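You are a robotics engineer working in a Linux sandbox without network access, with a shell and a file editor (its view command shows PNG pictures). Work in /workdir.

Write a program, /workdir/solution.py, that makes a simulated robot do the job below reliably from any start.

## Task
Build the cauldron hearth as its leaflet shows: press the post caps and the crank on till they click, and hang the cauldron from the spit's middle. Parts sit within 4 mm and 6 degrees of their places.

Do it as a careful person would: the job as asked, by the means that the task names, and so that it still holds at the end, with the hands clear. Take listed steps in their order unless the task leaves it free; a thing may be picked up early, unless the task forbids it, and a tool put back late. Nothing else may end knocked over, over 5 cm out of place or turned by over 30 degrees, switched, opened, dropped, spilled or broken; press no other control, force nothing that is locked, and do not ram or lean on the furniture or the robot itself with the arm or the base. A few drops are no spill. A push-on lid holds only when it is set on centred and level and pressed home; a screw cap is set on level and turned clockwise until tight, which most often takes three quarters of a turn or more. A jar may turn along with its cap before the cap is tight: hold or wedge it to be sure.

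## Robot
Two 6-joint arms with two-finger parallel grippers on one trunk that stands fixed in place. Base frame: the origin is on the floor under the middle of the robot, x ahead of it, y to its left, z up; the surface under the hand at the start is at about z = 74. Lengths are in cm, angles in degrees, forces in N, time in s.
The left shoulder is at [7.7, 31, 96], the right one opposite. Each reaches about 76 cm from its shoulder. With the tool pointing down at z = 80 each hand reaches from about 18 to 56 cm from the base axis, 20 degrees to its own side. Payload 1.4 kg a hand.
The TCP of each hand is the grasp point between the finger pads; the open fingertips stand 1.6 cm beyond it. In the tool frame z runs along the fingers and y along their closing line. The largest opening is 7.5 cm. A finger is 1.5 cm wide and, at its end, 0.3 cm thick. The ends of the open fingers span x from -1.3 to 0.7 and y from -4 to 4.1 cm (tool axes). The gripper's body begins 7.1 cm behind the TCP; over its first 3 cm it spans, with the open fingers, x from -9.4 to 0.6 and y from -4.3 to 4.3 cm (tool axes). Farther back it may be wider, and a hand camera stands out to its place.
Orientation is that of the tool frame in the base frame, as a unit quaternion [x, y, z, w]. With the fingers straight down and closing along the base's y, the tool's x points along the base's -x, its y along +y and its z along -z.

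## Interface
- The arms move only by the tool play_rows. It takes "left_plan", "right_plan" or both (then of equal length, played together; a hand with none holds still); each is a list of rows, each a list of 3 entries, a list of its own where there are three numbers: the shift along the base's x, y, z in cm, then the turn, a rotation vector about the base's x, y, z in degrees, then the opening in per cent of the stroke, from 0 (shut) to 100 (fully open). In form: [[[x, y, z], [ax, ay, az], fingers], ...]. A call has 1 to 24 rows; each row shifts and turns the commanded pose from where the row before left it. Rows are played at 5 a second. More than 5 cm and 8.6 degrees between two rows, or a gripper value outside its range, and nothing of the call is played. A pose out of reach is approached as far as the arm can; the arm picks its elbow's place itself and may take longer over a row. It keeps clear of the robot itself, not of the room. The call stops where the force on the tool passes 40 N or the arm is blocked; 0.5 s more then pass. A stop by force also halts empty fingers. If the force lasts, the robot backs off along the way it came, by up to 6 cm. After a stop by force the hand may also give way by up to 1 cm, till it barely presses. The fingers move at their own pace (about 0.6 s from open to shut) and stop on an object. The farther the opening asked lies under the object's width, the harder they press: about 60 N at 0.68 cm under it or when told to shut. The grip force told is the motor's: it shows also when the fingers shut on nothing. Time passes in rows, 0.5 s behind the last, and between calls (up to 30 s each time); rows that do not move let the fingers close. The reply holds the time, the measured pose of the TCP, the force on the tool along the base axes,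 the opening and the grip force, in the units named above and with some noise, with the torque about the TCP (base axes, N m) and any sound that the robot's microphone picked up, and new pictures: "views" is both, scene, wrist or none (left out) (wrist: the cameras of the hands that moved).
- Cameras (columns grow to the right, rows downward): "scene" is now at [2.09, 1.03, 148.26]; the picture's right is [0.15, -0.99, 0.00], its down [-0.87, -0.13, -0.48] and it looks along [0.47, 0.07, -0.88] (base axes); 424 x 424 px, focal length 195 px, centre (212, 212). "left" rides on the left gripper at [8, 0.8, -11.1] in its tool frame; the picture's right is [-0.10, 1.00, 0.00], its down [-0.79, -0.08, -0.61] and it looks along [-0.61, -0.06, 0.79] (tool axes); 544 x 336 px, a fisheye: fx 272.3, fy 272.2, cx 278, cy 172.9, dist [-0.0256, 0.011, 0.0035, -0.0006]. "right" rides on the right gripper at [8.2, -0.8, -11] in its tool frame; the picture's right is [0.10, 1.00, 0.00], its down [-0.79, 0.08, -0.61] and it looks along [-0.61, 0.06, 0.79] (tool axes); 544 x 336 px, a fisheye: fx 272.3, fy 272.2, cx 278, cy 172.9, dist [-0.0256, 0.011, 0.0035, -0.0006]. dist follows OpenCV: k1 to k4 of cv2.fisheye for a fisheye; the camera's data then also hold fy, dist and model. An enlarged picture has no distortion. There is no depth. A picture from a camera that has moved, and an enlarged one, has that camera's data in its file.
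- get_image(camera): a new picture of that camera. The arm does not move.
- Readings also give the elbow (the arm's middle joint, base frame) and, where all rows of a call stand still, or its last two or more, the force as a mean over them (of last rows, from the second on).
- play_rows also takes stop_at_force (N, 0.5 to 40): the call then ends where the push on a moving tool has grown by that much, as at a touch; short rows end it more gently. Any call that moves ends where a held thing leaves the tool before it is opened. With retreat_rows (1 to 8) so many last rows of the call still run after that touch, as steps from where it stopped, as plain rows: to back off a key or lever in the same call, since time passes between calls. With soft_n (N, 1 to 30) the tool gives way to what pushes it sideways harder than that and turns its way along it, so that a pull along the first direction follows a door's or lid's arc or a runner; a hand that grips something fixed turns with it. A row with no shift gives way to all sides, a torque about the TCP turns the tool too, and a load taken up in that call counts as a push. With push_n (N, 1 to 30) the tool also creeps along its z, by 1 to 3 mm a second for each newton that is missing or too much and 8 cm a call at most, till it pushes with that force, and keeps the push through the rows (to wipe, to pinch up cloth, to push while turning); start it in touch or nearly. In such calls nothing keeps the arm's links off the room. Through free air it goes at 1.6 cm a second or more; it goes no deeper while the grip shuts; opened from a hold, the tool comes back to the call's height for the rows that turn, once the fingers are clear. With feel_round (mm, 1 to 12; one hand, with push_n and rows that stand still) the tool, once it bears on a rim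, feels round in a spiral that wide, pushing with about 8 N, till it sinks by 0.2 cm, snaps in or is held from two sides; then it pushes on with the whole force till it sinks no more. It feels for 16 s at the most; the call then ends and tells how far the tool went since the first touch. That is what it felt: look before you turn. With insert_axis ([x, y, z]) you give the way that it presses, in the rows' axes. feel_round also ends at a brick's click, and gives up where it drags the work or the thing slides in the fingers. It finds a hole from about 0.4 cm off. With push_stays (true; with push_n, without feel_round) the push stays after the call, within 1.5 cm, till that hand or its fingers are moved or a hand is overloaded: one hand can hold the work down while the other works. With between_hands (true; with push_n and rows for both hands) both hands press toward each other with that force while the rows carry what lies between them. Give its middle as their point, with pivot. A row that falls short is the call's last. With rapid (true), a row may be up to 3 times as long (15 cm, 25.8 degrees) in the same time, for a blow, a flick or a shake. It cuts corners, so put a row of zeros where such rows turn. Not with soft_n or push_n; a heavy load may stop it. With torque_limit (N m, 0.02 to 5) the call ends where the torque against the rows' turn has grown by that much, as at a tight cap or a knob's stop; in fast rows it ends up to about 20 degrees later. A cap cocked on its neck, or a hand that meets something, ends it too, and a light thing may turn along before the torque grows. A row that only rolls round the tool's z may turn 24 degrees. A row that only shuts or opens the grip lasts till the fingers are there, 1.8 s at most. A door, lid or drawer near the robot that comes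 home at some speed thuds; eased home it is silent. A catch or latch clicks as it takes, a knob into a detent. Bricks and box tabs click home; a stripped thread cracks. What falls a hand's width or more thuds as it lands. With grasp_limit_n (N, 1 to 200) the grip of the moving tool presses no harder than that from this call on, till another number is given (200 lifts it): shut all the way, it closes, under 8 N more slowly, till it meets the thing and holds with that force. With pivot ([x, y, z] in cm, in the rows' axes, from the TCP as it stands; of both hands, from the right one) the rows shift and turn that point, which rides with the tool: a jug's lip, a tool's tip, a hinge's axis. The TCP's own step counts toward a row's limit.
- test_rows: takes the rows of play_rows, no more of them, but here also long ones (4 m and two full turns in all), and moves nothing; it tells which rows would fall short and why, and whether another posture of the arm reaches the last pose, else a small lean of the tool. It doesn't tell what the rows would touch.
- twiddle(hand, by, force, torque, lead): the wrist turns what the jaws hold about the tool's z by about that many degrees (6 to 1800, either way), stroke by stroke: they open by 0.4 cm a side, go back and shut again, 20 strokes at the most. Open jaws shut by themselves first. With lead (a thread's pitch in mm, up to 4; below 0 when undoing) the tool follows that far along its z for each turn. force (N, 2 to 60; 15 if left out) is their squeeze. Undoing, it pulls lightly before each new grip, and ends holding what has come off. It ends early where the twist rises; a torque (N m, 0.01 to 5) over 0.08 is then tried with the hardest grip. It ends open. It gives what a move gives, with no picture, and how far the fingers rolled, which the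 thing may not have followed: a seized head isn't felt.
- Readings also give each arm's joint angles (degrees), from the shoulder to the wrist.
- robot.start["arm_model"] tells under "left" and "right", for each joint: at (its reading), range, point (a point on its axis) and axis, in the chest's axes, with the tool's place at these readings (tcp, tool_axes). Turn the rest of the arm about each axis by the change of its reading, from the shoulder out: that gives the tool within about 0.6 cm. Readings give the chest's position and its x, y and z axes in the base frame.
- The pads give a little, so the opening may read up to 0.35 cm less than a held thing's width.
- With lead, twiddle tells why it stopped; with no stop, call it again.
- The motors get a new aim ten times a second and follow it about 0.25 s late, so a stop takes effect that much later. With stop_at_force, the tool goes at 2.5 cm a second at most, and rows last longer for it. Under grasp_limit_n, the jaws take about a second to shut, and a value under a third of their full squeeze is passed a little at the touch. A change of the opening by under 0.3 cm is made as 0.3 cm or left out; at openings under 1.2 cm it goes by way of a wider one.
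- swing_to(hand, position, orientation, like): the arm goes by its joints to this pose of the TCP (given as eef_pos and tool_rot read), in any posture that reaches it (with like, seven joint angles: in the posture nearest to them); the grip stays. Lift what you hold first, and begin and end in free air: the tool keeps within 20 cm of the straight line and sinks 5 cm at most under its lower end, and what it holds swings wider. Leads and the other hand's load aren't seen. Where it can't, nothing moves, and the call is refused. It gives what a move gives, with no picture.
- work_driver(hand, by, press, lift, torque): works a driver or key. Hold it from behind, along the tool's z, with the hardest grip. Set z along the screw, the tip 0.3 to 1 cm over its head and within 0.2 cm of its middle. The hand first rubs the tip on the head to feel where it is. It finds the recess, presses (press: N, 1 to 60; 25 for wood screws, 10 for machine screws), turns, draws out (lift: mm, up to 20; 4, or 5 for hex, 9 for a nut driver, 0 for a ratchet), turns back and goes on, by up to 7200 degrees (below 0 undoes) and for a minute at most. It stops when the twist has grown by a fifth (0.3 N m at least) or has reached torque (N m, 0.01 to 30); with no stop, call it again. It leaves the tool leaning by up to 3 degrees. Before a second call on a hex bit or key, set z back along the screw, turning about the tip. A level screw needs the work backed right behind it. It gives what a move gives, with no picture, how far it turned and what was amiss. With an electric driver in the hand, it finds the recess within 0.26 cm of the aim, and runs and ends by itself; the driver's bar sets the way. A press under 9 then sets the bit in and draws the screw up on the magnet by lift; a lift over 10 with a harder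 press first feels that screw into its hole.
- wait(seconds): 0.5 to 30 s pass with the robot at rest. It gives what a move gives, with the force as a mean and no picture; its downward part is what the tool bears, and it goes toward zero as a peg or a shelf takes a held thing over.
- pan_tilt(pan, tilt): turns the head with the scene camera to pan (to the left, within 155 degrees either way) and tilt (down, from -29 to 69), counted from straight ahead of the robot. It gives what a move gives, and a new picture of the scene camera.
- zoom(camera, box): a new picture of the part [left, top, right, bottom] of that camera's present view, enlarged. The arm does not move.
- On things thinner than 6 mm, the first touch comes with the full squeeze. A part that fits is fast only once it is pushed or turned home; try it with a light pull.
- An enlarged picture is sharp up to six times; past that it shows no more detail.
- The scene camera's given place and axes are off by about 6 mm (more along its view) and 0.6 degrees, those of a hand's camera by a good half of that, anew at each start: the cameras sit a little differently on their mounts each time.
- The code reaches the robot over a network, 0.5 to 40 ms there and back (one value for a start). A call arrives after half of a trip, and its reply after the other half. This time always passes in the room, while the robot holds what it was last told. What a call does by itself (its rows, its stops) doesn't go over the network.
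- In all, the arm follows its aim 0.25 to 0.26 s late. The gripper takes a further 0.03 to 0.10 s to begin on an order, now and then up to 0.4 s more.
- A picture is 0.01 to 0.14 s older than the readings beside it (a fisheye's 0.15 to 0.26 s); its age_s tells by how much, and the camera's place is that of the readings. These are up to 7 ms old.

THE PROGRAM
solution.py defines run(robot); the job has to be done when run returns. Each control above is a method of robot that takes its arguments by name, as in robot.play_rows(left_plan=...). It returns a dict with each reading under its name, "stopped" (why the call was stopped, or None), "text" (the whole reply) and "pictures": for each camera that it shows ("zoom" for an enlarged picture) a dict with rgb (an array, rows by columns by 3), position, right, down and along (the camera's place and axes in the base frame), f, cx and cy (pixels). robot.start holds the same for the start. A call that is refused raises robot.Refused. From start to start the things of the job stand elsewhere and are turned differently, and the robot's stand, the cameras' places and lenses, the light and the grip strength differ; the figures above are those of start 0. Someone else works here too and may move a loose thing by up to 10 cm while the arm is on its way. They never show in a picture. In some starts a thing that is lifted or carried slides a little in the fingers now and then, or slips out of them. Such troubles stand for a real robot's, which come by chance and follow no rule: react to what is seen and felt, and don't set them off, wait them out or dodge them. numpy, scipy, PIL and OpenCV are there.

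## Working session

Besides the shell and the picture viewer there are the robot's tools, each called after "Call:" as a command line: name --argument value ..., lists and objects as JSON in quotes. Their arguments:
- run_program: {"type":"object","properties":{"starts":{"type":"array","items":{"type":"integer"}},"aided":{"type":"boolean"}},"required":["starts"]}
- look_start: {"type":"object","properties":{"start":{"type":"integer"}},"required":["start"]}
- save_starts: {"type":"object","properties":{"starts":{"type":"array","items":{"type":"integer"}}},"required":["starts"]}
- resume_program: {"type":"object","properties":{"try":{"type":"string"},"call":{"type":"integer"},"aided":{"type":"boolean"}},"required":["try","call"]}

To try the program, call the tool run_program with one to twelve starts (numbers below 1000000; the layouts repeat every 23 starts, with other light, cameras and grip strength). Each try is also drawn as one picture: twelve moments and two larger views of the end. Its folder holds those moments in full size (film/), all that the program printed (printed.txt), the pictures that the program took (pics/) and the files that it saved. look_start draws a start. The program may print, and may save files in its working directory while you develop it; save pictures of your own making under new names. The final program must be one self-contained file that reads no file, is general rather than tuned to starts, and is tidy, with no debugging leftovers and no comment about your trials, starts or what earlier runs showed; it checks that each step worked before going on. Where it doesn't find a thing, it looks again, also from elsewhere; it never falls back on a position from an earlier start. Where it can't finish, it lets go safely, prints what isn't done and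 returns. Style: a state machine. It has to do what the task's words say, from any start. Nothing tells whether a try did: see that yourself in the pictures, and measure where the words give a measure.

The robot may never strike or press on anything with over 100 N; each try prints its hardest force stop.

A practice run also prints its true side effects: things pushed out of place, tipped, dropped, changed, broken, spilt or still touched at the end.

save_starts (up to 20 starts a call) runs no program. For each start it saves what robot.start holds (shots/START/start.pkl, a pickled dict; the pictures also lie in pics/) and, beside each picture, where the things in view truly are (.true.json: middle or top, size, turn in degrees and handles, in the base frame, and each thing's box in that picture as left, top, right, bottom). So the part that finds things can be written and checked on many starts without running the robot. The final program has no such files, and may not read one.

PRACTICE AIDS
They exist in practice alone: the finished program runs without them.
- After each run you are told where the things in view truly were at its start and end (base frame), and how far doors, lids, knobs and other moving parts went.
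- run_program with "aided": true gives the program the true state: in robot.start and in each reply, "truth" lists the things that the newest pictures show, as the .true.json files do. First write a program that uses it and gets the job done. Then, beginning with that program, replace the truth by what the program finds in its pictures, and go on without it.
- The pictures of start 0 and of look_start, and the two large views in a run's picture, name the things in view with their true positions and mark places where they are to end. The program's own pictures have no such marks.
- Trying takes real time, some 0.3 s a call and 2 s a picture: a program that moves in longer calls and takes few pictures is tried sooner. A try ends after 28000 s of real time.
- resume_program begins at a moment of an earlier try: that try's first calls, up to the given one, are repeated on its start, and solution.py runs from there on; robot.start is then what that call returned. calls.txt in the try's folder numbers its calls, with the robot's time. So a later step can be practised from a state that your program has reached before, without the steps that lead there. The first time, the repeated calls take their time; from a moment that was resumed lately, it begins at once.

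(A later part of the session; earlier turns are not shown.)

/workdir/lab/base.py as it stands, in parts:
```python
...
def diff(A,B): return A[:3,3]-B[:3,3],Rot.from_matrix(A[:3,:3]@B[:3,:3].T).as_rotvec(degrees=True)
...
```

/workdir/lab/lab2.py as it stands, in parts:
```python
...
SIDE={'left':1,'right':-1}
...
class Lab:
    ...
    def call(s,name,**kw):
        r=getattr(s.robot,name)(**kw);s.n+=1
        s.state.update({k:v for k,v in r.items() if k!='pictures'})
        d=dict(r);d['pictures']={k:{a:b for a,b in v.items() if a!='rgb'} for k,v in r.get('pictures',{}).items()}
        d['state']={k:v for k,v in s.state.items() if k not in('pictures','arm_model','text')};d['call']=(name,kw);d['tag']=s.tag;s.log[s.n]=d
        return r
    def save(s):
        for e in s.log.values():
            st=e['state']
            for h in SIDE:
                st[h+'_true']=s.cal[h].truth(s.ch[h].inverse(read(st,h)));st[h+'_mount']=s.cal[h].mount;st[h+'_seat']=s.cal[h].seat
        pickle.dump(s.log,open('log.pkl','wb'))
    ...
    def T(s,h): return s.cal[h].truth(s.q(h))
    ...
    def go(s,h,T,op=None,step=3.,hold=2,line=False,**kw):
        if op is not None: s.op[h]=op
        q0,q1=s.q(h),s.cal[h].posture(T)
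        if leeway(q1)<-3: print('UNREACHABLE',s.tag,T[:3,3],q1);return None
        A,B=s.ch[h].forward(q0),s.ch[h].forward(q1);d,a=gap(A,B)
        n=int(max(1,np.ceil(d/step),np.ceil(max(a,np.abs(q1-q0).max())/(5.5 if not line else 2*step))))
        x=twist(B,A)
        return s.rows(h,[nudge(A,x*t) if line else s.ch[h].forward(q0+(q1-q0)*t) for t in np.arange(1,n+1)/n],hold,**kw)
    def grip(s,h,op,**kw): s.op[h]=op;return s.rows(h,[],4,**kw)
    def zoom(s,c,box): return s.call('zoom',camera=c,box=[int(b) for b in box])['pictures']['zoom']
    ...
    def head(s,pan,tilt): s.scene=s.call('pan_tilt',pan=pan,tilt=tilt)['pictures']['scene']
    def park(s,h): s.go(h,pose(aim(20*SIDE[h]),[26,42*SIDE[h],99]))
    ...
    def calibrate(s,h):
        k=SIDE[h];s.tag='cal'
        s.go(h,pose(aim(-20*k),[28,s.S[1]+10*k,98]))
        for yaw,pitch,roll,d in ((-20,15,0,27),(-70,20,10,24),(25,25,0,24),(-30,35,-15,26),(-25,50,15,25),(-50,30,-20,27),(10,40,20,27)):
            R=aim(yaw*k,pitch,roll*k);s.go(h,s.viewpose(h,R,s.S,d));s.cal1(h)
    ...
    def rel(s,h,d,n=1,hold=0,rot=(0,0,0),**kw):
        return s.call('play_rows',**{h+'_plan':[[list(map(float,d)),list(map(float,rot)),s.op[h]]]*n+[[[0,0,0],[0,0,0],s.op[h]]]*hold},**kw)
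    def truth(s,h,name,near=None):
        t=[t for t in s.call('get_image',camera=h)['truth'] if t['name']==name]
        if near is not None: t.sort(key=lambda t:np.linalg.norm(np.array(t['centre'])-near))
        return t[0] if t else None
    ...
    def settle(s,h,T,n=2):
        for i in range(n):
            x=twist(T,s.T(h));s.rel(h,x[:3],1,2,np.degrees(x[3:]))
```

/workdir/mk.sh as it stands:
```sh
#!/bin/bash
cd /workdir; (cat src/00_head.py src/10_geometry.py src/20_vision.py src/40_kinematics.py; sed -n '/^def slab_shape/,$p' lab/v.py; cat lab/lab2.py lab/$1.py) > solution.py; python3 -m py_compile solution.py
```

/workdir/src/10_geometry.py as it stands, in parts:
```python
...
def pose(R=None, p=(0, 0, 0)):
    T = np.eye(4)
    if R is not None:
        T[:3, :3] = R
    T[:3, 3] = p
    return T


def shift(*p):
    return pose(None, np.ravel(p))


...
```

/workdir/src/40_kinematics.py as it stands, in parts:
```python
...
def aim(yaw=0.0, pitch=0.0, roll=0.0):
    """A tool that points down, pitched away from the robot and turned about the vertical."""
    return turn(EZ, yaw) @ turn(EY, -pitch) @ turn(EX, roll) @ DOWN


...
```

Call:
run_program --starts '[7]' --aided true

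```text
start 7: the program ran to its end; ended at 218 s after 117 calls; force stops 0; side effects: hs toadstool is still touched; picture: runs/011_start7/film.png
truly, at the start (base frame, cm): flame light middle [35.6, 22.6, 76.8], turned -166.0 degrees; fire ring middle [37.7, 45.0, 74.7], turned 137.0 degrees; forked post middle [51.1, 32.0, 83.0], turned -90.0 degrees; forked post middle [51.1, 26.2, 83.0], turned 0.0 degrees; spit bar middle [39.8, -28.0, 76.5], turned -90.0 degrees; big spit gear middle [50.3, -21.9, 77.4], turned 180.0 degrees; little spit gear middle [50.3, -16.4, 76.6], turned 180.0 degrees; hook cauldron middle [50.3, 20.0, 79.9], turned -70.0 degrees; fire log middle [29.5, 11.5, 75.6], turned 178.0 degrees; fire log middle [29.5, 2.0, 75.6], turned 178.0 degrees; fire log middle [29.5, -7.5, 75.6], turned 178.0 degrees; little pumpkin middle [24.5, -4.6, 76.3], turned 178.0 degrees; little toadstool middle [34.5, -16.6, 77.4], turned -143.0 degrees; post cap middle [30.6, 21.6, 76.0], turned -85.0 degrees; spit crank middle [42.2, -19.0, 75.7], turned 0.0 degrees; hearth slab middle [43.3, 2.0, 77.2], turned -90.0 degrees
truly, at the end (base frame, cm): flame light middle [35.6, 22.6, 76.8], turned -166.0 degrees; fire ring middle [37.7, 45.0, 74.7], turned 137.0 degrees; forked post middle [51.1, 32.0, 83.0], turned -90.0 degrees; forked post middle [51.1, 26.2, 83.0], turned 0.0 degrees; spit bar middle [39.9, -28.0, 76.5], turned -90.0 degrees; big spit gear middle [50.3, -21.9, 77.4], turned 180.0 degrees; little spit gear middle [50.3, -16.4, 76.6], turned 180.0 degrees; hook cauldron middle [50.3, 20.0, 79.9], turned -70.0 degrees; fire log middle [29.5, 11.5, 75.6], turned 178.0 degrees; fire log middle [29.5, 2.0, 75.6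], turned 178.0 degrees; fire log middle [29.5, -7.5, 75.6], turned 178.0 degrees; little pumpkin middle [24.5, -4.6, 76.3], turned 178.0 degrees; little toadstool middle [36.8, -3.1, 80.6], turned -144.0 degrees; post cap middle [30.6, 21.6, 76.0], turned -85.0 degrees; spit crank middle [42.2, -19.0, 75.7], turned 0.0 degrees; cauldron hearth board middle [40.3, 2.0, 75.4], turned -90.0 degrees
9.9]}
grip p [ 34.33 -16.66  79.13] f [1.1 0.6 0.2] w 2.5 t 47.7 []
{'name': 'little toadstool', 'centre': [34.4, -16.6, 83.0], 'size': [2.7, 2.7, 5.0], 'yaw': -143.0, 'tilt': 1, 'foot_top_z': [80.4, 85.5]}
-- (0, 0) [0.1 0.  0.5] 1
down p [38.44 -0.93 81.25] f [-0.2 -0.2  7.1] w 2.5 t 56.5 []
[0.1 0.1 0. ] 1
feel p [38.26 -0.69 81.19] f [-0.8 -2.5  8.8] w 2.5 t 73.2 ['the right tool went since the first touch: [-0.06, 0.13, -0.01]']
[0.1 0.2 0. ] 3
-- (0.1, 0) [0.1 0.1 0.4] 2
down p [38.62 -1.   81.25] f [-1.2 -0.1  7.5] w 2.5 t 79.8 []
[0.2 0.1 0. ] 2
feel p [38.31 -0.62 81.2 ] f [-0.2 -4.1  9.5] w 2.5 t 96.6 ['the right tool went since the first touch: [-0.06, 0.15, -0.01]']
[0.2 0.2 0. ] 3
-- (0, 0.15) [0.1 0.  0.5] 2
down p [38.47 -1.12 81.23] f [0.5 1.  7.4] w 2.5 t 103.1 []
[0. 0. 0.] 2
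feel p [38.43 -1.05 79.78] f [0.1 0.9 0.5] w 2.5 t 105.2 ['the right tool went since the first touch: [-0.02, 0.08, -1.54]', 'stopped in row 4 (right hand): it sank and bears again, or is held from two sides; the commanded pose is now the measured one']
[ 0.   0.1 -1.6] 1
-- (-0.2, 0) [-0.2 -0.2  0.5] 1
down p [38.21 -1.08 81.24] f [-0.1  0.1  7.9] w 2.5 t 111.8 []
[-0.2 -0.1  0. ] 1
feel p [38.55 -1.01 79.77] f [ 2.2 -0.1 -0.6] w 2.5 t 122.0 ['the right tool went since the first touch: [0.29, 0.15, -1.57]', 'stopped in row 4 (right hand): it sank and bears again, or is held from two sides; the commanded pose is now the measured one']
[ 0.1  0.1 -1.6] 2
-- (0, -0.25) [-0.1 -0.3  0.4] 2
down p [38.52 -1.39 81.19] f [-0.1  0.   8.1] w 2.5 t 128.6 []
[ 0.  -0.3  0. ] 2
feel p [38.28 -1.38 81.18] f [0.4 0.3 8.5] w 2.5 t 145.4 ['the right tool went since the first touch: [-0.05, -0.11, -0.01]']
[ 0.  -0.3  0. ] 2
-- (0.2, 0.2) [0.3 0.3 0.7] 3
down p [38.7  -0.68 81.23] f [ 0.5 -1.   6.7] w 2.5 t 152.2 []
[0.3 0.3 0. ] 3
feel p [38.56 -0.82 81.15] f [0.5 0.  8.8] w 2.5 t 168.9 ['the right tool went since the first touch: [-0.05, -0.11, -0.03]']
[0.3 0.3 0. ] 1
-- (-0.3, 0.1) [-0.4  0.1  0.5] 3
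down p [38.05 -0.82 81.21] f [0.6 0.2 7.4] w 2.5 t 175.7 []
[-0.3  0.2  0. ] 3
feel p [37.91 -0.93 81.15] f [ 0.1 -0.4  8.5] w 2.5 t 192.5 ['the right tool went since the first touch: [-0.03, -0.11, -0.02]']
[-0.3  0.2  0. ] 2
-- (0.1, -0.4) [ 0.2 -0.5  0.7] 3
down p [38.77 -1.6  81.2 ] f [0.1 0.4 6.8] w 2.5 t 199.3 []
[ 0.2 -0.5  0. ] 3
feel p [38.51 -1.6  81.13] f [-0.8 -0.3  8.3] w 2.5 t 216.1 ['the right tool went since the first touch: [-0.05, -0.11, -0.03]']
[ 0.3 -0.5  0. ] 1
```

```bash
cd /workdir
cat > lab/e8.py <<'E'
def run(robot):
    L=Lab(robot,(43.3,2));h='right'
    for a in SIDE: L.park(a)
    L.calibrate(h);R=aim(30,10)
    L.go(h,pose(R,[34.5,-16.6,88]),op=60);t=L.truth(h,'little toadstool');p=np.array(t['centre'])
    G=pose(R,[p[0],p[1],74.9+3.7]);G=G@shift(0,0,-.6)
    L.go(h,G@shift(0,0,-3),line=True);L.settle(h,G@shift(0,0,-3));L.go(h,G,line=True,step=1);L.settle(h,G,1)
    L.grip(h,0);L.go(h,shift(0,0,6)@G,line=True)
    hole=np.array([38.5,-1,77.1]);L.go(h,shift(*(hole[:2]-p[:2]),5)@G)
    rng=np.random.default_rng(0)
    def tip():
        t=L.truth(h,'little toadstool');return np.array(t['centre'])-hole-[0,0,2.5],t['tilt']
    def rows(P,hold=1,**kw):
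        D=np.diff(np.vstack([[0,0,0],P]),axis=0)
        return L.call('play_rows',right_plan=[[d.tolist(),[0,0,0],0] for d in D]+[[[0,0,0],[0,0,0],0]]*hold,**kw)
    for name in ('feel3','feel12','wig3','wig5','zig','tap'):
        res=[]
        for i in range(7):
            a=rng.uniform(0,6.3);off=.15*np.array([np.cos(a),np.sin(a)])
            for k in range(3): e,_=tip();L.go(h,shift(np.r_[off,.5]-e)@L.T(h),line=True)
            e0,tl=tip();z0=L.T(h)[2,3]-e0[2];depth=lambda:z0-L.T(h)[2,3];n=0;F=[]
            for k in range(12):
                r=L.rel(h,(0,0,-.2),1,2)
                if r['right_mean force'][2]>1.2 or depth()>.4: break
            e1,_=tip()
            if depth()>.4: res.append('direct')
            else:
                if name=='feel3': L.rel(h,(0,0,0),4,push_n=3,feel_round=8,insert_axis=[0,0,-1])
                if name=='feel12': L.rel(h,(0,0,0),4,push_n=8,feel_round=12,insert_axis=[0,0,-1])
                for n in range(1,7) if name in('wig3','wig5','zig') else ():
                    k=np.arange(1,23)
                    if name=='zig': a=n*1.2;P=np.outer(.5*np.sin(k*np.pi/3)*(k<22),[np.cos(a),np.sin(a),0])+np.outer(.3*np.sin(k*np.pi/11),[-np.sin(a),np.cos(a),0])
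                    else: P=(.3 if name=='wig3' else .55)*np.sin(k*np.pi/22)[:,None]**.5*np.c_[np.cos(k*1.1),np.sin(k*1.1),0*k]
                    r=rows(np.nan_to_num(P),2);F.append(round(r['right_mean force'][2],1))
                    if depth()>.2: break
                for n in range(1,16) if name=='tap' else ():
                    d=rng.normal(0,.08,2)-(tip()[0][:2]*.7)
                    r=rows([[0,0,.8],[0,0,1.2],[*d,1.2],[*d,.8],[*d,.4],[*d,0]],2);F.append(round(r['right_mean force'][2],1))
                    if depth()>.2: break
                e,tl2=tip();res.append('%s n%d'%('IN' if depth()>.2 else 'no',n))
                print(name,e1[:2],'->',e,tl,tl2,res[-1],F[:6])
            L.rel(h,(0,0,.7),4,2)
        print('==',name,res)
    L.save()
E
./mk.sh e8
```

```text
(no output)
```

Call:
run_program --starts '[7]' --aided true

```text
start 7: the program ran to its end; ended at 1080 s after 843 calls; force stops 0; side effects: hs toadstool is still touched; picture: runs/012_start7/film.png
truly, at the start (base frame, cm): flame light middle [35.6, 22.6, 76.8], turned -166.0 degrees; fire ring middle [37.7, 45.0, 74.7], turned 137.0 degrees; forked post middle [51.1, 32.0, 83.0], turned -90.0 degrees; forked post middle [51.1, 26.2, 83.0], turned 0.0 degrees; spit bar middle [39.8, -28.0, 76.5], turned -90.0 degrees; big spit gear middle [50.3, -21.9, 77.4], turned 180.0 degrees; little spit gear middle [50.3, -16.4, 76.6], turned 180.0 degrees; hook cauldron middle [50.3, 20.0, 79.9], turned -70.0 degrees; fire log middle [29.5, 11.5, 75.6], turned 178.0 degrees; fire log middle [29.5, 2.0, 75.6], turned 178.0 degrees; fire log middle [29.5, -7.5, 75.6], turned 178.0 degrees; little pumpkin middle [24.5, -4.6, 76.3], turned 178.0 degrees;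 little toadstool middle [34.5, -16.6, 77.4], turned -143.0 degrees; post cap middle [30.6, 21.6, 76.0], turned -85.0 degrees; spit crank middle [42.2, -19.0, 75.7], turned 0.0 degrees; hearth slab middle [43.3, 2.0, 77.2], turned -90.0 degrees
truly, at the end (base frame, cm): flame light middle [35.6, 22.6, 76.8], turned -166.0 degrees; fire ring middle [37.7, 45.0, 74.7], turned 137.0 degrees; forked post middle [51.1, 32.0, 83.0], turned -90.0 degrees; forked post middle [51.1, 26.2, 83.0], turned 0.0 degrees; spit bar middle [39.9, -28.0, 76.5], turned -90.0 degrees; big spit gear middle [50.3, -21.9, 77.4], turned 180.0 degrees; little spit gear middle [50.3, -16.4, 76.6], turned 180.0 degrees; hook cauldron middle [50.3, 20.0, 79.9], turned -70.0 degrees; fire log middle [29.5, 11.5, 75.6], turned 178.0 degrees; fire log middle [29.5, 2.0, 75.6], turned 178.0 degrees; fire log middle [29.5, -7.5, 75.6], turned 178.0 degrees; little pumpkin middle [24.5, -4.6, 76.3], turned 178.0 degrees; little toadstool middle [38.3, -1.1, 81.5], turned -145.0 degrees; post cap middle [30.6, 21.6, 76.0], turned -85.0 degrees; spit crank middle [42.2, -19.0, 75.7], turned 0.0 degrees; hearth slab middle [43.4, 2.1, 77.2], turned -90.0 degrees
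.2 0. ] -> [0.1 0.2 0. ] 1 3 no n0 []
feel3 [ 0.3 -0.1] -> [0.2 0.  0. ] 1 3 no n0 []
feel3 [ 0.1 -0.2] -> [ 0.  -0.3  0. ] 1 4 no n0 []
feel3 [ 0.2 -0.2] -> [ 0.1 -0.1  0. ] 1 3 no n0 []
feel3 [-0.1 -0.2] -> [ 0.   0.1 -1.6] 1 2 IN n0 []
== feel3 ['direct', 'no n0', 'no n0', 'no n0', 'no n0', 'no n0', 'IN n0']
feel12 [ 0.1 -0.1] -> [ 0.2 -0.2  0. ] 3 3 no n0 []
feel12 [-0.1  0.1] -> [ 0.   0.1 -1.5] 2 1 IN n0 []
feel12 [ 0.2 -0.1] -> [ 0.2 -0.2  0. ] 1 4 no n0 []
feel12 [ 0.1 -0.1] -> [ 0.   0.1 -1.6] 1 1 IN n0 []
feel12 [ 0.2 -0.1] -> [ 0.2 -0.2  0. ] 1 3 no n0 []
feel12 [0.2 0. ] -> [ 0.1  0.  -1.6] 1 2 IN n0 []
feel12 [0.2 0. ] -> [ 0.1  0.  -1.5] 1 1 IN n0 []
== feel12 ['no n0', 'IN n0', 'no n0', 'IN n0', 'no n0', 'IN n0', 'IN n0']
wig3 [-0.1 -0.1] -> [ 0.   0.  -0.3] 0 1 IN n2 [1.6, -0.3]
wig3 [0.1 0. ] -> [ 0.   0.  -0.8] 1 1 IN n1 [-0.3]
wig3 [-0.1 -0.1] -> [ 0.   0.  -0.5] 1 1 IN n1 [0.2]
wig3 [0.  0.2] -> [0.  0.3 0. ] 1 1 no n6 [1.7, 2.9, 2.4, 1.4, 1.5, 1.8]
wig3 [-0.1  0.2] -> [ 0.   0.1 -0.5] 1 1 IN n2 [2.5, -0.3]
== wig3 ['IN n2', 'direct', 'IN n1', 'IN n1', 'no n6', 'IN n2', 'direct']
wig5 [ 0.  -0.1] -> [ 0.2 -0.1  0. ] 1 1 no n6 [1.6, 1.0, 1.3, 0.9, 1.6, 0.5]
wig5 [ 0.  -0.1] -> [ 0.   0.1 -0.5] 1 1 IN n1 [-0.2]
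wig5 [-0.1  0.1] -> [ 0.   0.1 -0.5] 1 2 IN n2 [1.2, -0.0]
wig5 [0.1 0.1] -> [ 0.1  0.1 -0.7] 2 1 IN n1 [-0.3]
wig5 [0.2 0. ] -> [0.6 0.  0. ] 1 1 no n6 [0.7, 1.1, 0.6, 1.0, 0.7, 0.7]
== wig5 ['direct', 'direct', 'no n6', 'IN n1', 'IN n2', 'IN n1', 'no n6']
zig [-0.1  0. ] -> [ 0.   0.1 -0.7] 1 1 IN n1 [-0.4]
zig [-0.1 -0.1] -> [ 0.   0.1 -0.7] 1 1 IN n1 [-0.1]
zig [0.1 0. ] -> [ 0.1  0.  -1. ] 1 1 IN n1 [-0.6]
zig [-0.1  0.2] -> [ 0.   0.1 -0.3] 1 2 IN n4 [2.7, 1.4, 0.9, 0.1]
zig [ 0.  -0.2] -> [ 0.2 -0.1  0. ] 2 1 no n6 [2.2, 2.5, 0.7, 1.0, 0.9, 1.9]
zig [-0.2  0. ] -> [ 0.   0.1 -0.6] 1 2 IN n6 [2.6, 3.1, 1.2, 0.4, 1.3, -0.7]
== zig ['IN n1', 'IN n1', 'IN n1', 'IN n4', 'direct', 'no n6', 'IN n6']
tap [0.  0.2] -> [ 0.  -0.1  0. ] 2 1 no n15 [5.8, 1.6, 3.3, 3.9, 5.2, 3.6]
tap [0.1 0.1] -> [-0.2  0.   0. ] 1 1 no n15 [5.3, 2.6, 3.5, 3.0, 4.0, 3.3]
tap [-0.2  0. ] -> [-0.2  0.   0. ] 1 1 no n15 [0.7, 0.8, 0.7, 3.7, 1.8, 3.1]
tap [ 0.  -0.3] -> [-0.1 -0.3  0. ] 1 2 no n15 [0.4, 0.5, 0.7, 0.7, 2.9, 0.3]
tap [ 0.2 -0.1] -> [-0.2 -0.1  0. ] 2 2 no n15 [2.7, 0.5, 4.0, 2.6, 1.2, 3.5]
tap [ 0.2 -0.1] -> [-0.2 -0.1  0. ] 2 2 no n15 [2.4, 0.4, 3.6, 0.7, 4.4, 0.6]
== tap ['no n15', 'direct', 'no n15', 'no n15', 'no n15', 'no n15', 'no n15']
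```

```bash
cd /workdir
cat > lab/e9.py <<'E'
def run(robot):
    L=Lab(robot,(45,4))
    for a in SIDE: L.park(a)
    L.head(0,55)
    for j in range(2):
        for i in range(3): L.zoom('scene',[40+106*i,90+106*j,146+106*i,196+106*j])
    L.save()
E
./mk.sh e9
```

```text
(no output)
```

Call:
run_program --starts '[23,24,25,26,27,28,29,30,31,32,33,34]' --aided true

```text
start 23: the program ran to its end; ended at 6 s after 9 calls; force stops 0; side effects: none; picture: runs/013_start23/film.png
truly, at the start (base frame, cm): flame light middle [38.9, 18.5, 76.8], turned 100.0 degrees; fire ring middle [55.4, 43.7, 74.7], turned 94.0 degrees; forked post middle [56.1, 32.0, 83.0], turned -90.0 degrees; forked post middle [56.1, 26.2, 83.0], turned 0.0 degrees; spit bar middle [44.8, -28.0, 76.5], turned -90.0 degrees; big spit gear middle [55.3, -21.9, 77.4], turned 180.0 degrees; little spit gear middle [55.3, -16.4, 76.6], turned 180.0 degrees; hook cauldron middle [49.8, 20.9, 79.9], turned -131.0 degrees; fire log middle [34.5, 11.5, 75.6], turned 177.0 degrees; fire log middle [34.5, 2.0, 75.6], turned 177.0 degrees; fire log middle [34.5, -7.5, 75.6], turned 177.0 degrees; little pumpkin middle [34.0, -21.5, 77.2], turned -6.0 degrees; little toadstool middle [61.8, -28.7, 75.4], turned -86.0 degrees; post cap middle [32.5, 34.4, 76.0], turned -19.0 degrees; post cap middle [61.1, 27.2, 75.8], turned 142.0 degrees; spit crank middle [47.2, -19.0, 75.7], turned 0.0 degrees
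truly, at the end (base frame, cm): flame light middle [38.9, 18.5, 76.8], turned 100.0 degrees; fire ring middle [55.4, 43.7, 74.7], turned 94.0 degrees; forked post middle [56.1, 32.0, 83.0], turned -90.0 degrees; forked post middle [56.1, 26.2, 83.0], turned 0.0 degrees; spit bar middle [44.8, -28.0, 76.5], turned -90.0 degrees; big spit gear middle [55.3, -21.9, 77.4], turned 180.0 degrees; little spit gear middle [55.3, -16.4, 76.6], turned 180.0 degrees; hook cauldron middle [49.8, 20.9, 79.9], turned -131.0 degrees; fire log middle [34.5, 11.5, 75.6], turned 177.0 degrees; fire log middle [34.5, 2.0, 75.6], turned 177.0 degrees; fire log middle [34.5, -7.5, 75.6], turned 177.0 degrees; little pumpkin middle [34.0, -21.5, 77.2], turned -6.0 degrees; little toadstool middle [61.8, -28.7, 75.4], turned -86.0 degrees; post cap middle [32.5, 34.4, 76.0], turned -19.0 degrees; post cap middle [61.1, 27.2, 75.8], turned 142.0 degrees; spit crank middle [47.2, -19.0, 75.7], turned 0.0 degrees

start 24: the program ran to its end; ended at 8 s after 9 calls; force stops 0; side effects: none; picture: runs/013_start24/film.png
truly, at the start (base frame, cm): flame light middle [61.5, 23.1, 76.4], turned 106.0 degrees; fire ring middle [41.3, 40.8, 74.7], turned -39.0 degrees; forked post middle [56.1, 27.0, 83.0], turned -90.0 degrees; forked post middle [56.1, 21.2, 83.0], turned 0.0 degrees; spit bar middle [44.8, -33.0, 76.5], turned -90.0 degrees; big spit gear middle [55.3, -26.9, 77.4], turned -180.0 degrees; little spit gear middle [55.3, -21.4, 76.6], turned 180.0 degrees; hook cauldron middle [42.5, 23.7, 79.9], turned 179.0 degrees; fire log middle [34.5, 6.5, 75.6], turned 179.0 degrees; fire log middle [34.5, -3.0, 75.6], turned 179.0 degrees; fire log middle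 [34.5, -12.5, 75.6], turned 179.0 degrees; little pumpkin middle [31.6, 14.0, 77.2], turned 121.0 degrees; little toadstool middle [40.7, -19.2, 77.4], turned -74.0 degrees; post cap middle [38.0, 30.9, 75.7], turned 130.0 degrees; post cap middle [29.2, 20.1, 75.6], turned -93.0 degrees; spit crank middle [47.2, -24.0, 75.7], turned 0.0 degrees
truly, at the end (base frame, cm): flame light middle [61.5, 23.1, 76.4], turned 106.0 degrees; fire ring middle [41.3, 40.8, 74.7], turned -39.0 degrees; forked post middle [56.1, 27.0, 83.0], turned -90.0 degrees; forked post middle [56.1, 21.2, 83.0], turned 0.0 degrees; spit bar middle [44.8, -33.0, 76.5], turned -90.0 degrees; big spit gear middle [55.3, -26.9, 77.4], turned -180.0 degrees; little spit gear middle [55.3, -21.4, 76.6], turned 180.0 degrees; hook cauldron middle [42.5, 23.7, 79.9], turned 179.0 degrees; fire log middle [34.5, 6.5, 75.6], turned 179.0 degrees; fire log middle [34.5, -3.0, 75.6], turned 179.0 degrees; fire log middle [34.5, -12.5, 75.6], turned 179.0 degrees; little pumpkin middle [31.6, 14.0, 77.2], turned 121.0 degrees; little toadstool middle [40.7, -19.2, 77.4], turned -74.0 degrees; post cap middle [38.0, 30.9, 75.7], turned 130.0 degrees; post cap middle [29.2, 20.1, 75.6], turned -93.0 degrees; spit crank middle [47.2, -24.0, 75.7], turned 0.0 degrees

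start 25: the program ran to its end; ended at 6 s after 9 calls; force stops 0; side effects: none; picture: runs/013_start25/film.png
truly, at the start (base frame, cm): flame light middle [33.4, 23.5, 76.8], turned 179.0 degrees; fire ring middle [63.9, 41.0, 74.7], turned 42.0 degrees; forked post middle [56.1, 37.0, 83.0], turned -90.0 degrees; forked post middle [56.1, 31.2, 83.0], turned 0.0 degrees; spit bar middle [44.8, -23.0, 76.5], turned -90.0 degrees; big spit gear middle [55.3, -16.9, 77.4], turned 180.0 degrees; little spit gear middle [55.3, -11.4, 76.6], turned 180.0 degrees; hook cauldron middle [40.3, 26.7, 79.9], turned 78.0 degrees; fire log middle [34.5, 16.5, 75.6], turned 176.0 degrees; fire log middle [34.5, 7.0, 75.6], turned 176.0 degrees; fire log middle [34.5, -2.5, 75.6], turned 176.0 degrees; little pumpkin middle [32.8, -10.6, 77.2], turned -132.0 degrees; little toadstool middle [40.8, -17.8, 77.4], turned 93.0 degrees; post cap middle [42.0, 35.8, 76.0], turned 6.0 degrees; post cap middle [27.2, 29.5, 74.8], turned 171.0 degrees; spit crank middle [47.2, -14.0, 75.7], turned 0.0 degrees
truly, at the end (base frame, cm): flame light middle [33.4, 23.5, 76.8], turned 179.0 degrees; fire ring middle [63.9, 41.0, 74.7], turned 42.0 degrees; forked post middle [56.1, 37.0, 83.0], turned -90.0 degrees; forked post middle [56.1, 31.2, 83.0], turned 0.0 degrees; spit bar middle [44.8, -23.0, 76.5], turned -90.0 degrees; big spit gear middle [55.3, -16.9, 77.4], turned 180.0 degrees; little spit gear middle [55.3, -11.4, 76.6], turned 180.0 degrees; hook cauldron middle [40.3, 26.7, 79.9], turned 78.0 degrees; fire log middle [34.5, 16.5, 75.6], turned 176.0 degrees; fire log middle [34.5, 7.0, 75.6], turned 176.0 degrees; fire log middle [34.5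, -2.5, 75.6], turned 176.0 degrees; little pumpkin middle [32.8, -10.6, 77.2], turned -132.0 degrees; little toadstool middle [40.8, -17.8, 77.4], turned 93.0 degrees; post cap middle [42.0, 35.8, 76.0], turned 6.0 degrees; post cap middle [27.2, 29.5, 74.8], turned 171.0 degrees; spit crank middle [47.2, -14.0, 75.7], turned 0.0 degrees

start 26: the program ran to its end; ended at 6 s after 9 calls; force stops 0; side effects: none; picture: runs/013_start26/film.png
truly, at the start (base frame, cm): flame light middle [54.4, 20.9, 76.8], turned -25.0 degrees; fire ring middle [29.8, 44.9, 75.6], turned 95.0 degrees; forked post middle [51.1, 42.0, 83.0], turned -90.0 degrees; forked post middle [51.1, 36.2, 83.0], turned 0.0 degrees; spit bar middle [39.8, -18.0, 76.5], turned -90.0 degrees; big spit gear middle [50.3, -11.9, 77.4], turned 180.0 degrees; little spit gear middle [50.3, -6.4, 76.6], turned 180.0 degrees; hook cauldron middle [29.7, 29.2, 79.9], turned -87.0 degrees; fire log middle [29.5, 21.5, 75.6], turned 178.0 degrees; fire log middle [29.5, 12.0, 75.6], turned 178.0 degrees; fire log middle [29.5, 2.5, 75.6], turned 178.0 degrees; little pumpkin middle [30.4, -9.9, 77.2], turned -91.0 degrees; little toadstool middle [39.1, -14.2, 77.4], turned 7.0 degrees; post cap middle [54.6, 49.5, 75.1], turned 95.0 degrees; post cap middle [54.7, 37.6, 76.0], turned 114.0 degrees; spit crank middle [42.2, -9.0, 75.7], turned 0.0 degrees
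truly, at the end (base frame, cm): flame light middle [54.4, 20.9, 76.8], turned -25.0 degrees; fire ring middle [29.8, 44.9, 75.6], turned 95.0 degrees; forked post middle [51.1, 42.0, 83.0], turned -90.0 degrees; forked post middle [51.1, 36.2, 83.0], turned 0.0 degrees; spit bar middle [39.8, -18.0, 76.5], turned -90.0 degrees; big spit gear middle [50.3, -11.9, 77.4], turned 180.0 degrees; little spit gear middle [50.3, -6.4, 76.6], turned 180.0 degrees; hook cauldron middle [29.7, 29.2, 79.9], turned -87.0 degrees; fire log middle [29.5, 21.5, 75.6], turned 178.0 degrees; fire log middle [29.5, 12.0, 75.6], turned 178.0 degrees; fire log middle [29.5, 2.5, 75.6], turned 178.0 degrees; little pumpkin middle [30.4, -9.9, 77.2], turned -91.0 degrees; little toadstool middle [39.1, -14.2, 77.4], turned 7.0 degrees; post cap middle [54.6, 49.5, 75.1], turned 95.0 degrees; spit crank middle [42.2, -9.0, 75.7], turned 0.0 degrees; tea towel middle [54.8, -35.3, 76.0], its own corners [[54.1, -48.6, 74.1], [60.7, -37.1, 74.2], [49.1, -24.8, 74.1], [52.0, -43.8, 75.9]], 23% lying open

start 27: the program ran to its end; ended at 8 s after 9 calls; force stops 0; side effects: none; picture: runs/013_start27/film.png
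truly, at the start (base frame, cm): flame light middle [29.6, 27.9, 76.8], turned 130.0 degrees; fire ring middle [52.8, 45.9, 74.7], turned 58.0 degrees; forked post middle [51.1, 37.0, 83.0], turned -90.0 degrees; forked post middle [51.1, 31.2, 83.0], turned 0.0 degrees; spit bar middle [39.8, -23.0, 76.5], turned -90.0 degrees; big spit gear middle [50.3, -16.9, 77.4], turned 180.0 degrees; little spit gear middle [50.3, -11.4, 76.6], turned 180.0 degrees; hook cauldron middle [44.4, 27.7, 79.9], turned 103.0 degrees; fire log middle [29.5, 16.5, 75.6], turned 177.0 degrees; fire log middle [29.5, 7.0, 75.6], turned 177.0 degrees; fire log middle [29.5, -2.5, 75.6], turned 176.0 degrees; little pumpkin middle [26.3, -17.0, 77.2], turned 176.0 degrees; little toadstool middle [33.9, -16.7, 77.4], turned -113.0 degrees; post cap middle [37.5, 50.7, 75.1], turned 175.0 degrees; post cap middle [35.6, 23.4, 76.0], turned 20.0 degrees; spit crank middle [42.2, -14.0, 75.7], turned 0.0 degrees
truly, at the end (base frame, cm): flame light middle [29.6, 27.9, 76.8], turned 130.0 degrees; fire ring middle [52.8, 45.9, 74.7], turned 58.0 degrees; forked post middle [51.1, 37.0, 83.0], turned -90.0 degrees; forked post middle [51.1, 31.2, 83.0], turned 0.0 degrees; spit bar middle [39.8, -23.0, 76.5], turned -90.0 degrees; big spit gear middle [50.3, -16.9, 77.4], turned 180.0 degrees; little spit gear middle [50.3, -11.4, 76.6], turned 180.0 degrees; hook cauldron middle [44.4, 27.7, 79.9], turned 103.0 degrees; fire log middle [29.5, 16.5, 75.6], turned 177.0 degrees; fire log middle [29.5, 7.0, 75.6], turned 177.0 degrees; fire log middle [29.5, -2.5, 75.6], turned 176.0 degrees; little pumpkin middle [26.3, -17.0, 77.2], turned 176.0 degrees; little toadstool middle [33.9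, -16.7, 77.4], turned -113.0 degrees; post cap middle [37.5, 50.7, 75.1], turned 175.0 degrees; post cap middle [35.6, 23.4, 76.0], turned 20.0 degrees; spit crank middle [42.2, -14.0, 75.7], turned 0.0 degrees

start 28: the program ran to its end; ended at 8 s after 9 calls; force stops 0; side effects: none; picture: runs/013_start28/film.png
truly, at the start (base frame, cm): flame light middle [26.1, 23.4, 76.8], turned 44.0 degrees; fire ring middle [42.5, 35.3, 74.7], turned 5.0 degrees; forked post middle [51.1, 27.0, 83.0], turned -90.0 degrees; forked post middle [51.1, 21.2, 83.0], turned 0.0 degrees; spit bar middle [39.8, -33.0, 76.5], turned -90.0 degrees; big spit gear middle [50.3, -26.9, 77.4], turned 180.0 degrees; little spit gear middle [50.3, -21.4, 76.6], turned 180.0 degrees; hook cauldron middle [47.5, 14.0, 79.9], turned -166.0 degrees; fire log middle [29.5, 6.5, 75.6], turned 177.0 degrees; fire log middle [29.5, -3.0, 75.6], turned 177.0 degrees; fire log middle [29.5, -12.5, 75.6], turned 176.0 degrees; little pumpkin middle [25.4, -23.6, 77.2], turned -148.0 degrees; little toadstool middle [32.7, -19.7, 77.4], turned -157.0 degrees; post cap middle [49.4, 36.6, 75.1], turned -77.0 degrees; post cap middle [35.7, 13.4, 76.0], turned 115.0 degrees; spit crank middle [42.2, -24.0, 75.7], turned 0.0 degrees
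truly, at the end (base frame, cm): flame light middle [26.1, 23.4, 76.8], turned 44.0 degrees; fire ring middle [42.5, 35.3, 74.7], turned 5.0 degrees; forked post middle [51.1, 27.0, 83.0], turned -90.0 degrees; forked post middle [51.1, 21.2, 83.0], turned 0.0 degrees; spit bar middle [39.8, -33.0, 76.5], turned -90.0 degrees; big spit gear middle [50.3, -26.9, 77.4], turned 180.0 degrees; little spit gear middle [50.3, -21.4, 76.6], turned 180.0 degrees; hook cauldron middle [47.5, 14.0, 79.9], turned -166.0 degrees; fire log middle [29.5, 6.5, 75.6], turned 177.0 degrees; fire log middle [29.5, -3.0, 75.6], turned 177.0 degrees; fire log middle [29.5, -12.5, 75.6], turned 176.0 degrees; little pumpkin middle [25.4, -23.6, 77.2], turned -148.0 degrees; little toadstool middle [32.7, -19.7, 77.4], turned -157.0 degrees; post cap middle [49.4, 36.6, 75.1], turned -77.0 degrees; post cap middle [35.7, 13.4, 76.0], turned 115.0 degrees; spit crank middle [42.2, -24.0, 75.7], turned 0.0 degrees

start 29: the program ran to its end; ended at 8 s after 9 calls; force stops 0; side effects: none; picture: runs/013_start29/film.png
truly, at the start (base frame, cm): flame light middle [23.8, 17.1, 76.4], turned -25.0 degrees; fire ring middle [42.8, 47.0, 74.7], turned -177.0 degrees; forked post middle [51.1, 32.0, 83.0], turned -90.0 degrees; forked post middle [51.1, 26.2, 83.0], turned 0.0 degrees; spit bar middle [39.8, -28.0, 76.5], turned -90.0 degrees; big spit gear middle [50.3, -21.9, 77.4], turned 180.0 degrees; little spit gear middle [50.3, -16.4, 76.6], turned 180.0 degrees; hook cauldron middle [52.2, 19.8, 79.9], turned 9.0 degrees; fire log middle [29.5, 11.5, 75.6], turned 176.0 degrees; fire log middle [29.5, 2.0, 75.6], turned 176.0 degrees; fire log middle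 [29.5, -7.5, 75.6], turned 176.0 degrees; little pumpkin middle [26.0, -21.1, 77.2], turned 43.0 degrees; little toadstool middle [24.4, -14.0, 76.5], turned -71.0 degrees; post cap middle [23.5, 34.2, 75.1], turned 105.0 degrees; post cap middle [25.8, 5.4, 76.0], turned 104.0 degrees; spit crank middle [42.2, -19.0, 75.7], turned 0.0 degrees
truly, at the end (base frame, cm): flame light middle [23.8, 17.1, 76.4], turned -25.0 degrees; fire ring middle [42.8, 47.0, 74.7], turned -177.0 degrees; forked post middle [51.1, 32.0, 83.0], turned -90.0 degrees; forked post middle [51.1, 26.2, 83.0], turned 0.0 degrees; spit bar middle [39.8, -28.0, 76.5], turned -90.0 degrees; big spit gear middle [50.3, -21.9, 77.4], turned 180.0 degrees; little spit gear middle [50.3, -16.4, 76.6], turned 180.0 degrees; hook cauldron middle [52.2, 19.8, 79.9], turned 9.0 degrees; fire log middle [29.5, 11.5, 75.6], turned 176.0 degrees; fire log middle [29.5, 2.0, 75.6], turned 176.0 degrees; fire log middle [29.5, -7.5, 75.6], turned 176.0 degrees; little pumpkin middle [26.0, -21.1, 77.2], turned 43.0 degrees; little toadstool middle [24.4, -14.0, 76.5], turned -71.0 degrees; post cap middle [23.5, 34.2, 75.1], turned 105.0 degrees; post cap middle [25.8, 5.4, 76.0], turned 104.0 degrees; spit crank middle [42.2, -19.0, 75.7], turned 0.0 degrees

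start 30: the program ran to its end; ended at 6 s after 9 calls; force stops 0; side effects: none; picture: runs/013_start30/film.png
truly, at the start (base frame, cm): flame light middle [35.6, 22.6, 76.8], turned -166.0 degrees; fire ring middle [37.7, 45.0, 74.7], turned 137.0 degrees; forked post middle [51.1, 32.0, 83.0], turned -90.0 degrees; forked post middle [51.1, 26.2, 83.0], turned 0.0 degrees; spit bar middle [39.8, -28.0, 76.5], turned -90.0 degrees; big spit gear middle [50.3, -21.9, 77.4], turned 180.0 degrees; little spit gear middle [50.3, -16.4, 76.6], turned 180.0 degrees; hook cauldron middle [50.3, 20.0, 79.9], turned -70.0 degrees; fire log middle [29.5, 11.5, 75.6], turned 178.0 degrees; fire log middle [29.5, 2.0, 75.6], turned 178.0 degrees; fire log middle [29.5, -7.5, 75.6], turned 178.0 degrees; little pumpkin middle [24.5, -4.6, 76.3], turned 178.0 degrees; little toadstool middle [34.5, -16.6, 77.4], turned -143.0 degrees; post cap middle [56.4, 34.4, 75.5], turned 12.0 degrees; post cap middle [30.6, 21.6, 76.0], turned -85.0 degrees; spit crank middle [42.2, -19.0, 75.7], turned 0.0 degrees
truly, at the end (base frame, cm): flame light middle [35.6, 22.6, 76.8], turned -166.0 degrees; fire ring middle [37.7, 45.0, 74.7], turned 137.0 degrees; forked post middle [51.1, 32.0, 83.0], turned -90.0 degrees; forked post middle [51.1, 26.2, 83.0], turned 0.0 degrees; spit bar middle [39.8, -28.0, 76.5], turned -90.0 degrees; big spit gear middle [50.3, -21.9, 77.4], turned 180.0 degrees; little spit gear middle [50.3, -16.4, 76.6], turned 180.0 degrees; hook cauldron middle [50.3, 20.0, 79.9], turned -70.0 degrees; fire log middle [29.5, 11.5, 75.6], turned 178.0 degrees; fire log middle [29.5, 2.0, 75.6], turned 178.0 degrees; fire log middle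 [29.5, -7.5, 75.6], turned 178.0 degrees; little pumpkin middle [24.5, -4.6, 76.3], turned 178.0 degrees; little toadstool middle [34.5, -16.6, 77.4], turned -143.0 degrees; post cap middle [56.4, 34.4, 75.5], turned 12.0 degrees; post cap middle [30.6, 21.6, 76.0], turned -85.0 degrees; spit crank middle [42.2, -19.0, 75.7], turned 0.0 degrees

start 31: the program ran to its end; ended at 8 s after 9 calls; force stops 0; side effects: none; picture: runs/013_start31/film.png
truly, at the start (base frame, cm): flame light middle [25.6, 20.8, 76.8], turned 81.0 degrees; fire ring middle [38.8, 28.7, 75.6], turned 14.0 degrees; forked post middle [51.1, 27.0, 83.0], turned -90.0 degrees; forked post middle [51.1, 21.2, 83.0], turned 0.0 degrees; spit bar middle [39.8, -33.0, 76.5], turned -90.0 degrees; big spit gear middle [50.3, -26.9, 77.4], turned 180.0 degrees; little spit gear middle [50.3, -21.4, 76.6], turned 180.0 degrees; hook cauldron middle [50.3, 15.0, 79.9], turned -70.0 degrees; fire log middle [29.5, 6.5, 75.6], turned 179.0 degrees; fire log middle [29.5, -3.0, 75.6], turned 179.0 degrees; fire log middle [29.5, -12.5, 75.6], turned 179.0 degrees; little pumpkin middle [21.3, -22.0, 75.9], turned 48.0 degrees; little toadstool middle [29.0, -28.9, 77.4], turned -4.0 degrees; post cap middle [36.0, 36.0, 75.1], turned -84.0 degrees; post cap middle [33.5, 12.8, 76.0], turned 24.0 degrees; spit crank middle [42.2, -24.0, 75.7], turned 0.0 degrees
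truly, at the end (base frame, cm): flame light middle [25.6, 20.8, 76.8], turned 81.0 degrees; fire ring middle [38.8, 28.7, 75.6], turned 14.0 degrees; forked post middle [51.1, 27.0, 83.0], turned -90.0 degrees; forked post middle [51.1, 21.2, 83.0], turned 0.0 degrees; spit bar middle [39.8, -33.0, 76.5], turned -90.0 degrees; big spit gear middle [50.3, -26.9, 77.4], turned 180.0 degrees; little spit gear middle [50.3, -21.4, 76.6], turned 180.0 degrees; hook cauldron middle [50.3, 15.0, 79.9], turned -70.0 degrees; fire log middle [29.5, 6.5, 75.6], turned 179.0 degrees; fire log middle [29.5, -3.0, 75.6], turned 179.0 degrees; fire log middle [29.5, -12.5, 75.6], turned 179.0 degrees; little pumpkin middle [21.3, -22.0, 75.9], turned 48.0 degrees; little toadstool middle [29.0, -28.9, 77.4], turned -4.0 degrees; post cap middle [36.0, 36.0, 75.1], turned -84.0 degrees; post cap middle [33.5, 12.8, 76.0], turned 24.0 degrees; spit crank middle [42.2, -24.0, 75.7], turned 0.0 degrees

start 32: the program ran to its end; ended at 8 s after 9 calls; force stops 0; side effects: none; picture: runs/013_start32/film.png
truly, at the start (base frame, cm): flame light middle [47.2, 33.2, 76.8], turned 78.0 degrees; fire ring middle [62.2, 45.6, 74.7], turned 112.0 degrees; forked post middle [56.1, 37.0, 83.0], turned -90.0 degrees; forked post middle [56.1, 31.2, 83.0], turned 0.0 degrees; spit bar middle [44.8, -23.0, 76.5], turned -90.0 degrees; big spit gear middle [55.3, -16.9, 77.4], turned 180.0 degrees; little spit gear middle [55.3, -11.4, 76.6], turned 180.0 degrees; hook cauldron middle [48.7, 24.6, 79.9], turned 124.0 degrees; fire log middle [34.5, 16.5, 75.6], turned 177.0 degrees; fire log middle [34.5, 7.0, 75.6], turned 177.0 degrees; fire log middle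 [34.5, -2.5, 75.6], turned 177.0 degrees; little pumpkin middle [31.9, -10.5, 77.2], turned -113.0 degrees; little toadstool middle [32.6, -16.4, 77.4], turned 162.0 degrees; post cap middle [30.9, 36.9, 76.0], turned 126.0 degrees; post cap middle [38.6, 22.7, 76.0], turned 89.0 degrees; spit crank middle [47.2, -14.0, 75.7], turned 0.0 degrees
truly, at the end (base frame, cm): flame light middle [47.2, 33.2, 76.8], turned 78.0 degrees; fire ring middle [62.2, 45.6, 74.7], turned 112.0 degrees; forked post middle [56.1, 37.0, 83.0], turned -90.0 degrees; forked post middle [56.1, 31.2, 83.0], turned 0.0 degrees; spit bar middle [44.8, -23.0, 76.5], turned -90.0 degrees; big spit gear middle [55.3, -16.9, 77.4], turned 180.0 degrees; little spit gear middle [55.3, -11.4, 76.6], turned 180.0 degrees; hook cauldron middle [48.7, 24.6, 79.9], turned 124.0 degrees; fire log middle [34.5, 16.5, 75.6], turned 177.0 degrees; fire log middle [34.5, 7.0, 75.6], turned 177.0 degrees; fire log middle [34.5, -2.5, 75.6], turned 177.0 degrees; little pumpkin middle [31.9, -10.5, 77.2], turned -113.0 degrees; little toadstool middle [32.6, -16.4, 77.4], turned 162.0 degrees; post cap middle [30.9, 36.9, 76.0], turned 126.0 degrees; post cap middle [38.6, 22.7, 76.0], turned 89.0 degrees; spit crank middle [47.2, -14.0, 75.7], turned 0.0 degrees

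start 33: the program ran to its end; ended at 6 s after 9 calls; force stops 0; side effects: none; picture: runs/013_start33/film.png
truly, at the start (base frame, cm): flame light middle [42.2, 20.7, 76.8], turned -131.0 degrees; fire ring middle [39.5, 32.4, 75.2], turned -85.0 degrees; forked post middle [51.1, 27.0, 83.0], turned -90.0 degrees; forked post middle [51.1, 21.2, 83.0], turned 0.0 degrees; spit bar middle [39.8, -33.0, 76.5], turned -90.0 degrees; big spit gear middle [50.3, -26.9, 77.4], turned 180.0 degrees; little spit gear middle [50.3, -21.4, 76.6], turned 180.0 degrees; hook cauldron middle [50.3, 15.0, 79.9], turned -70.0 degrees; fire log middle [29.5, 6.5, 75.6], turned 178.0 degrees; fire log middle [29.5, -3.0, 75.6], turned 177.0 degrees; fire log middle [29.5, -12.5, 75.6], turned 177.0 degrees; little pumpkin middle [33.0, -25.9, 77.2], turned 114.0 degrees; little toadstool middle [54.1, -32.1, 77.4], turned 161.0 degrees; post cap middle [31.0, 40.1, 75.1], turned 113.0 degrees; post cap middle [56.0, 7.2, 75.8], turned -107.0 degrees; spit crank middle [42.2, -24.0, 75.7], turned 0.0 degrees
truly, at the end (base frame, cm): flame light middle [42.2, 20.7, 76.8], turned -131.0 degrees; fire ring middle [39.5, 32.4, 75.2], turned -85.0 degrees; forked post middle [51.1, 27.0, 83.0], turned -90.0 degrees; forked post middle [51.1, 21.2, 83.0], turned 0.0 degrees; spit bar middle [39.8, -33.0, 76.5], turned -90.0 degrees; big spit gear middle [50.3, -26.9, 77.4], turned 180.0 degrees; little spit gear middle [50.3, -21.4, 76.6], turned 180.0 degrees; hook cauldron middle [50.3, 15.0, 79.9], turned -70.0 degrees; fire log middle [29.5, 6.5, 75.6], turned 178.0 degrees; fire log middle [29.5, -3.0, 75.6], turned 177.0 degrees; fire log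 middle [29.5, -12.5, 75.6], turned 177.0 degrees; little pumpkin middle [33.0, -25.9, 77.2], turned 114.0 degrees; little toadstool middle [54.1, -32.1, 77.4], turned 161.0 degrees; post cap middle [31.0, 40.1, 75.1], turned 113.0 degrees; post cap middle [56.0, 7.2, 75.8], turned -107.0 degrees; spit crank middle [42.2, -24.0, 75.7], turned 0.0 degrees

start 34: the program ran to its end; ended at 6 s after 9 calls; force stops 0; side effects: none; picture: runs/013_start34/film.png
truly, at the start (base frame, cm): flame light middle [33.3, 22.0, 76.8], turned -86.0 degrees; fire ring middle [52.8, 36.2, 74.7], turned -129.0 degrees; forked post middle [56.1, 27.0, 83.0], turned -90.0 degrees; forked post middle [56.1, 21.2, 83.0], turned 0.0 degrees; spit bar middle [44.8, -33.0, 76.5], turned -90.0 degrees; big spit gear middle [55.3, -26.9, 77.4], turned 180.0 degrees; little spit gear middle [55.3, -21.4, 76.6], turned 180.0 degrees; hook cauldron middle [55.3, 15.0, 79.9], turned -70.0 degrees; fire log middle [34.5, 6.5, 75.6], turned 177.0 degrees; fire log middle [34.5, -3.0, 75.6], turned 177.0 degrees; fire log middle [34.5, -12.5, 75.6], turned 177.0 degrees; little pumpkin middle [40.3, -20.9, 77.2], turned 127.0 degrees; little toadstool middle [27.8, -30.4, 75.0], turned 158.0 degrees; post cap middle [61.8, 28.7, 75.6], turned -105.0 degrees; post cap middle [38.4, 14.6, 76.0], turned 7.0 degrees; spit crank middle [47.2, -24.0, 75.7], turned 0.0 degrees
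truly, at the end (base frame, cm): flame light middle [33.3, 22.0, 76.8], turned -86.0 degrees; fire ring middle [52.8, 36.2, 74.7], turned -129.0 degrees; forked post middle [56.1, 27.0, 83.0], turned -90.0 degrees; forked post middle [56.1, 21.2, 83.0], turned 0.0 degrees; spit bar middle [44.8, -33.0, 76.5], turned -90.0 degrees; big spit gear middle [55.3, -26.9, 77.4], turned 180.0 degrees; little spit gear middle [55.3, -21.4, 76.6], turned 180.0 degrees; hook cauldron middle [55.3, 15.0, 79.9], turned -70.0 degrees; fire log middle [34.5, 6.5, 75.6], turned 177.0 degrees; fire log middle [34.5, -3.0, 75.6], turned 177.0 degrees; fire log middle [34.5, -12.5, 75.6], turned 177.0 degrees; little pumpkin middle [40.3, -20.9, 77.2], turned 127.0 degrees; little toadstool middle [27.8, -30.4, 75.0], turned 158.0 degrees; post cap middle [61.8, 28.7, 75.6], turned -105.0 degrees; post cap middle [38.4, 14.6, 76.0], turned 7.0 degrees; spit crank middle [47.2, -24.0, 75.7], turned 0.0 degrees
```

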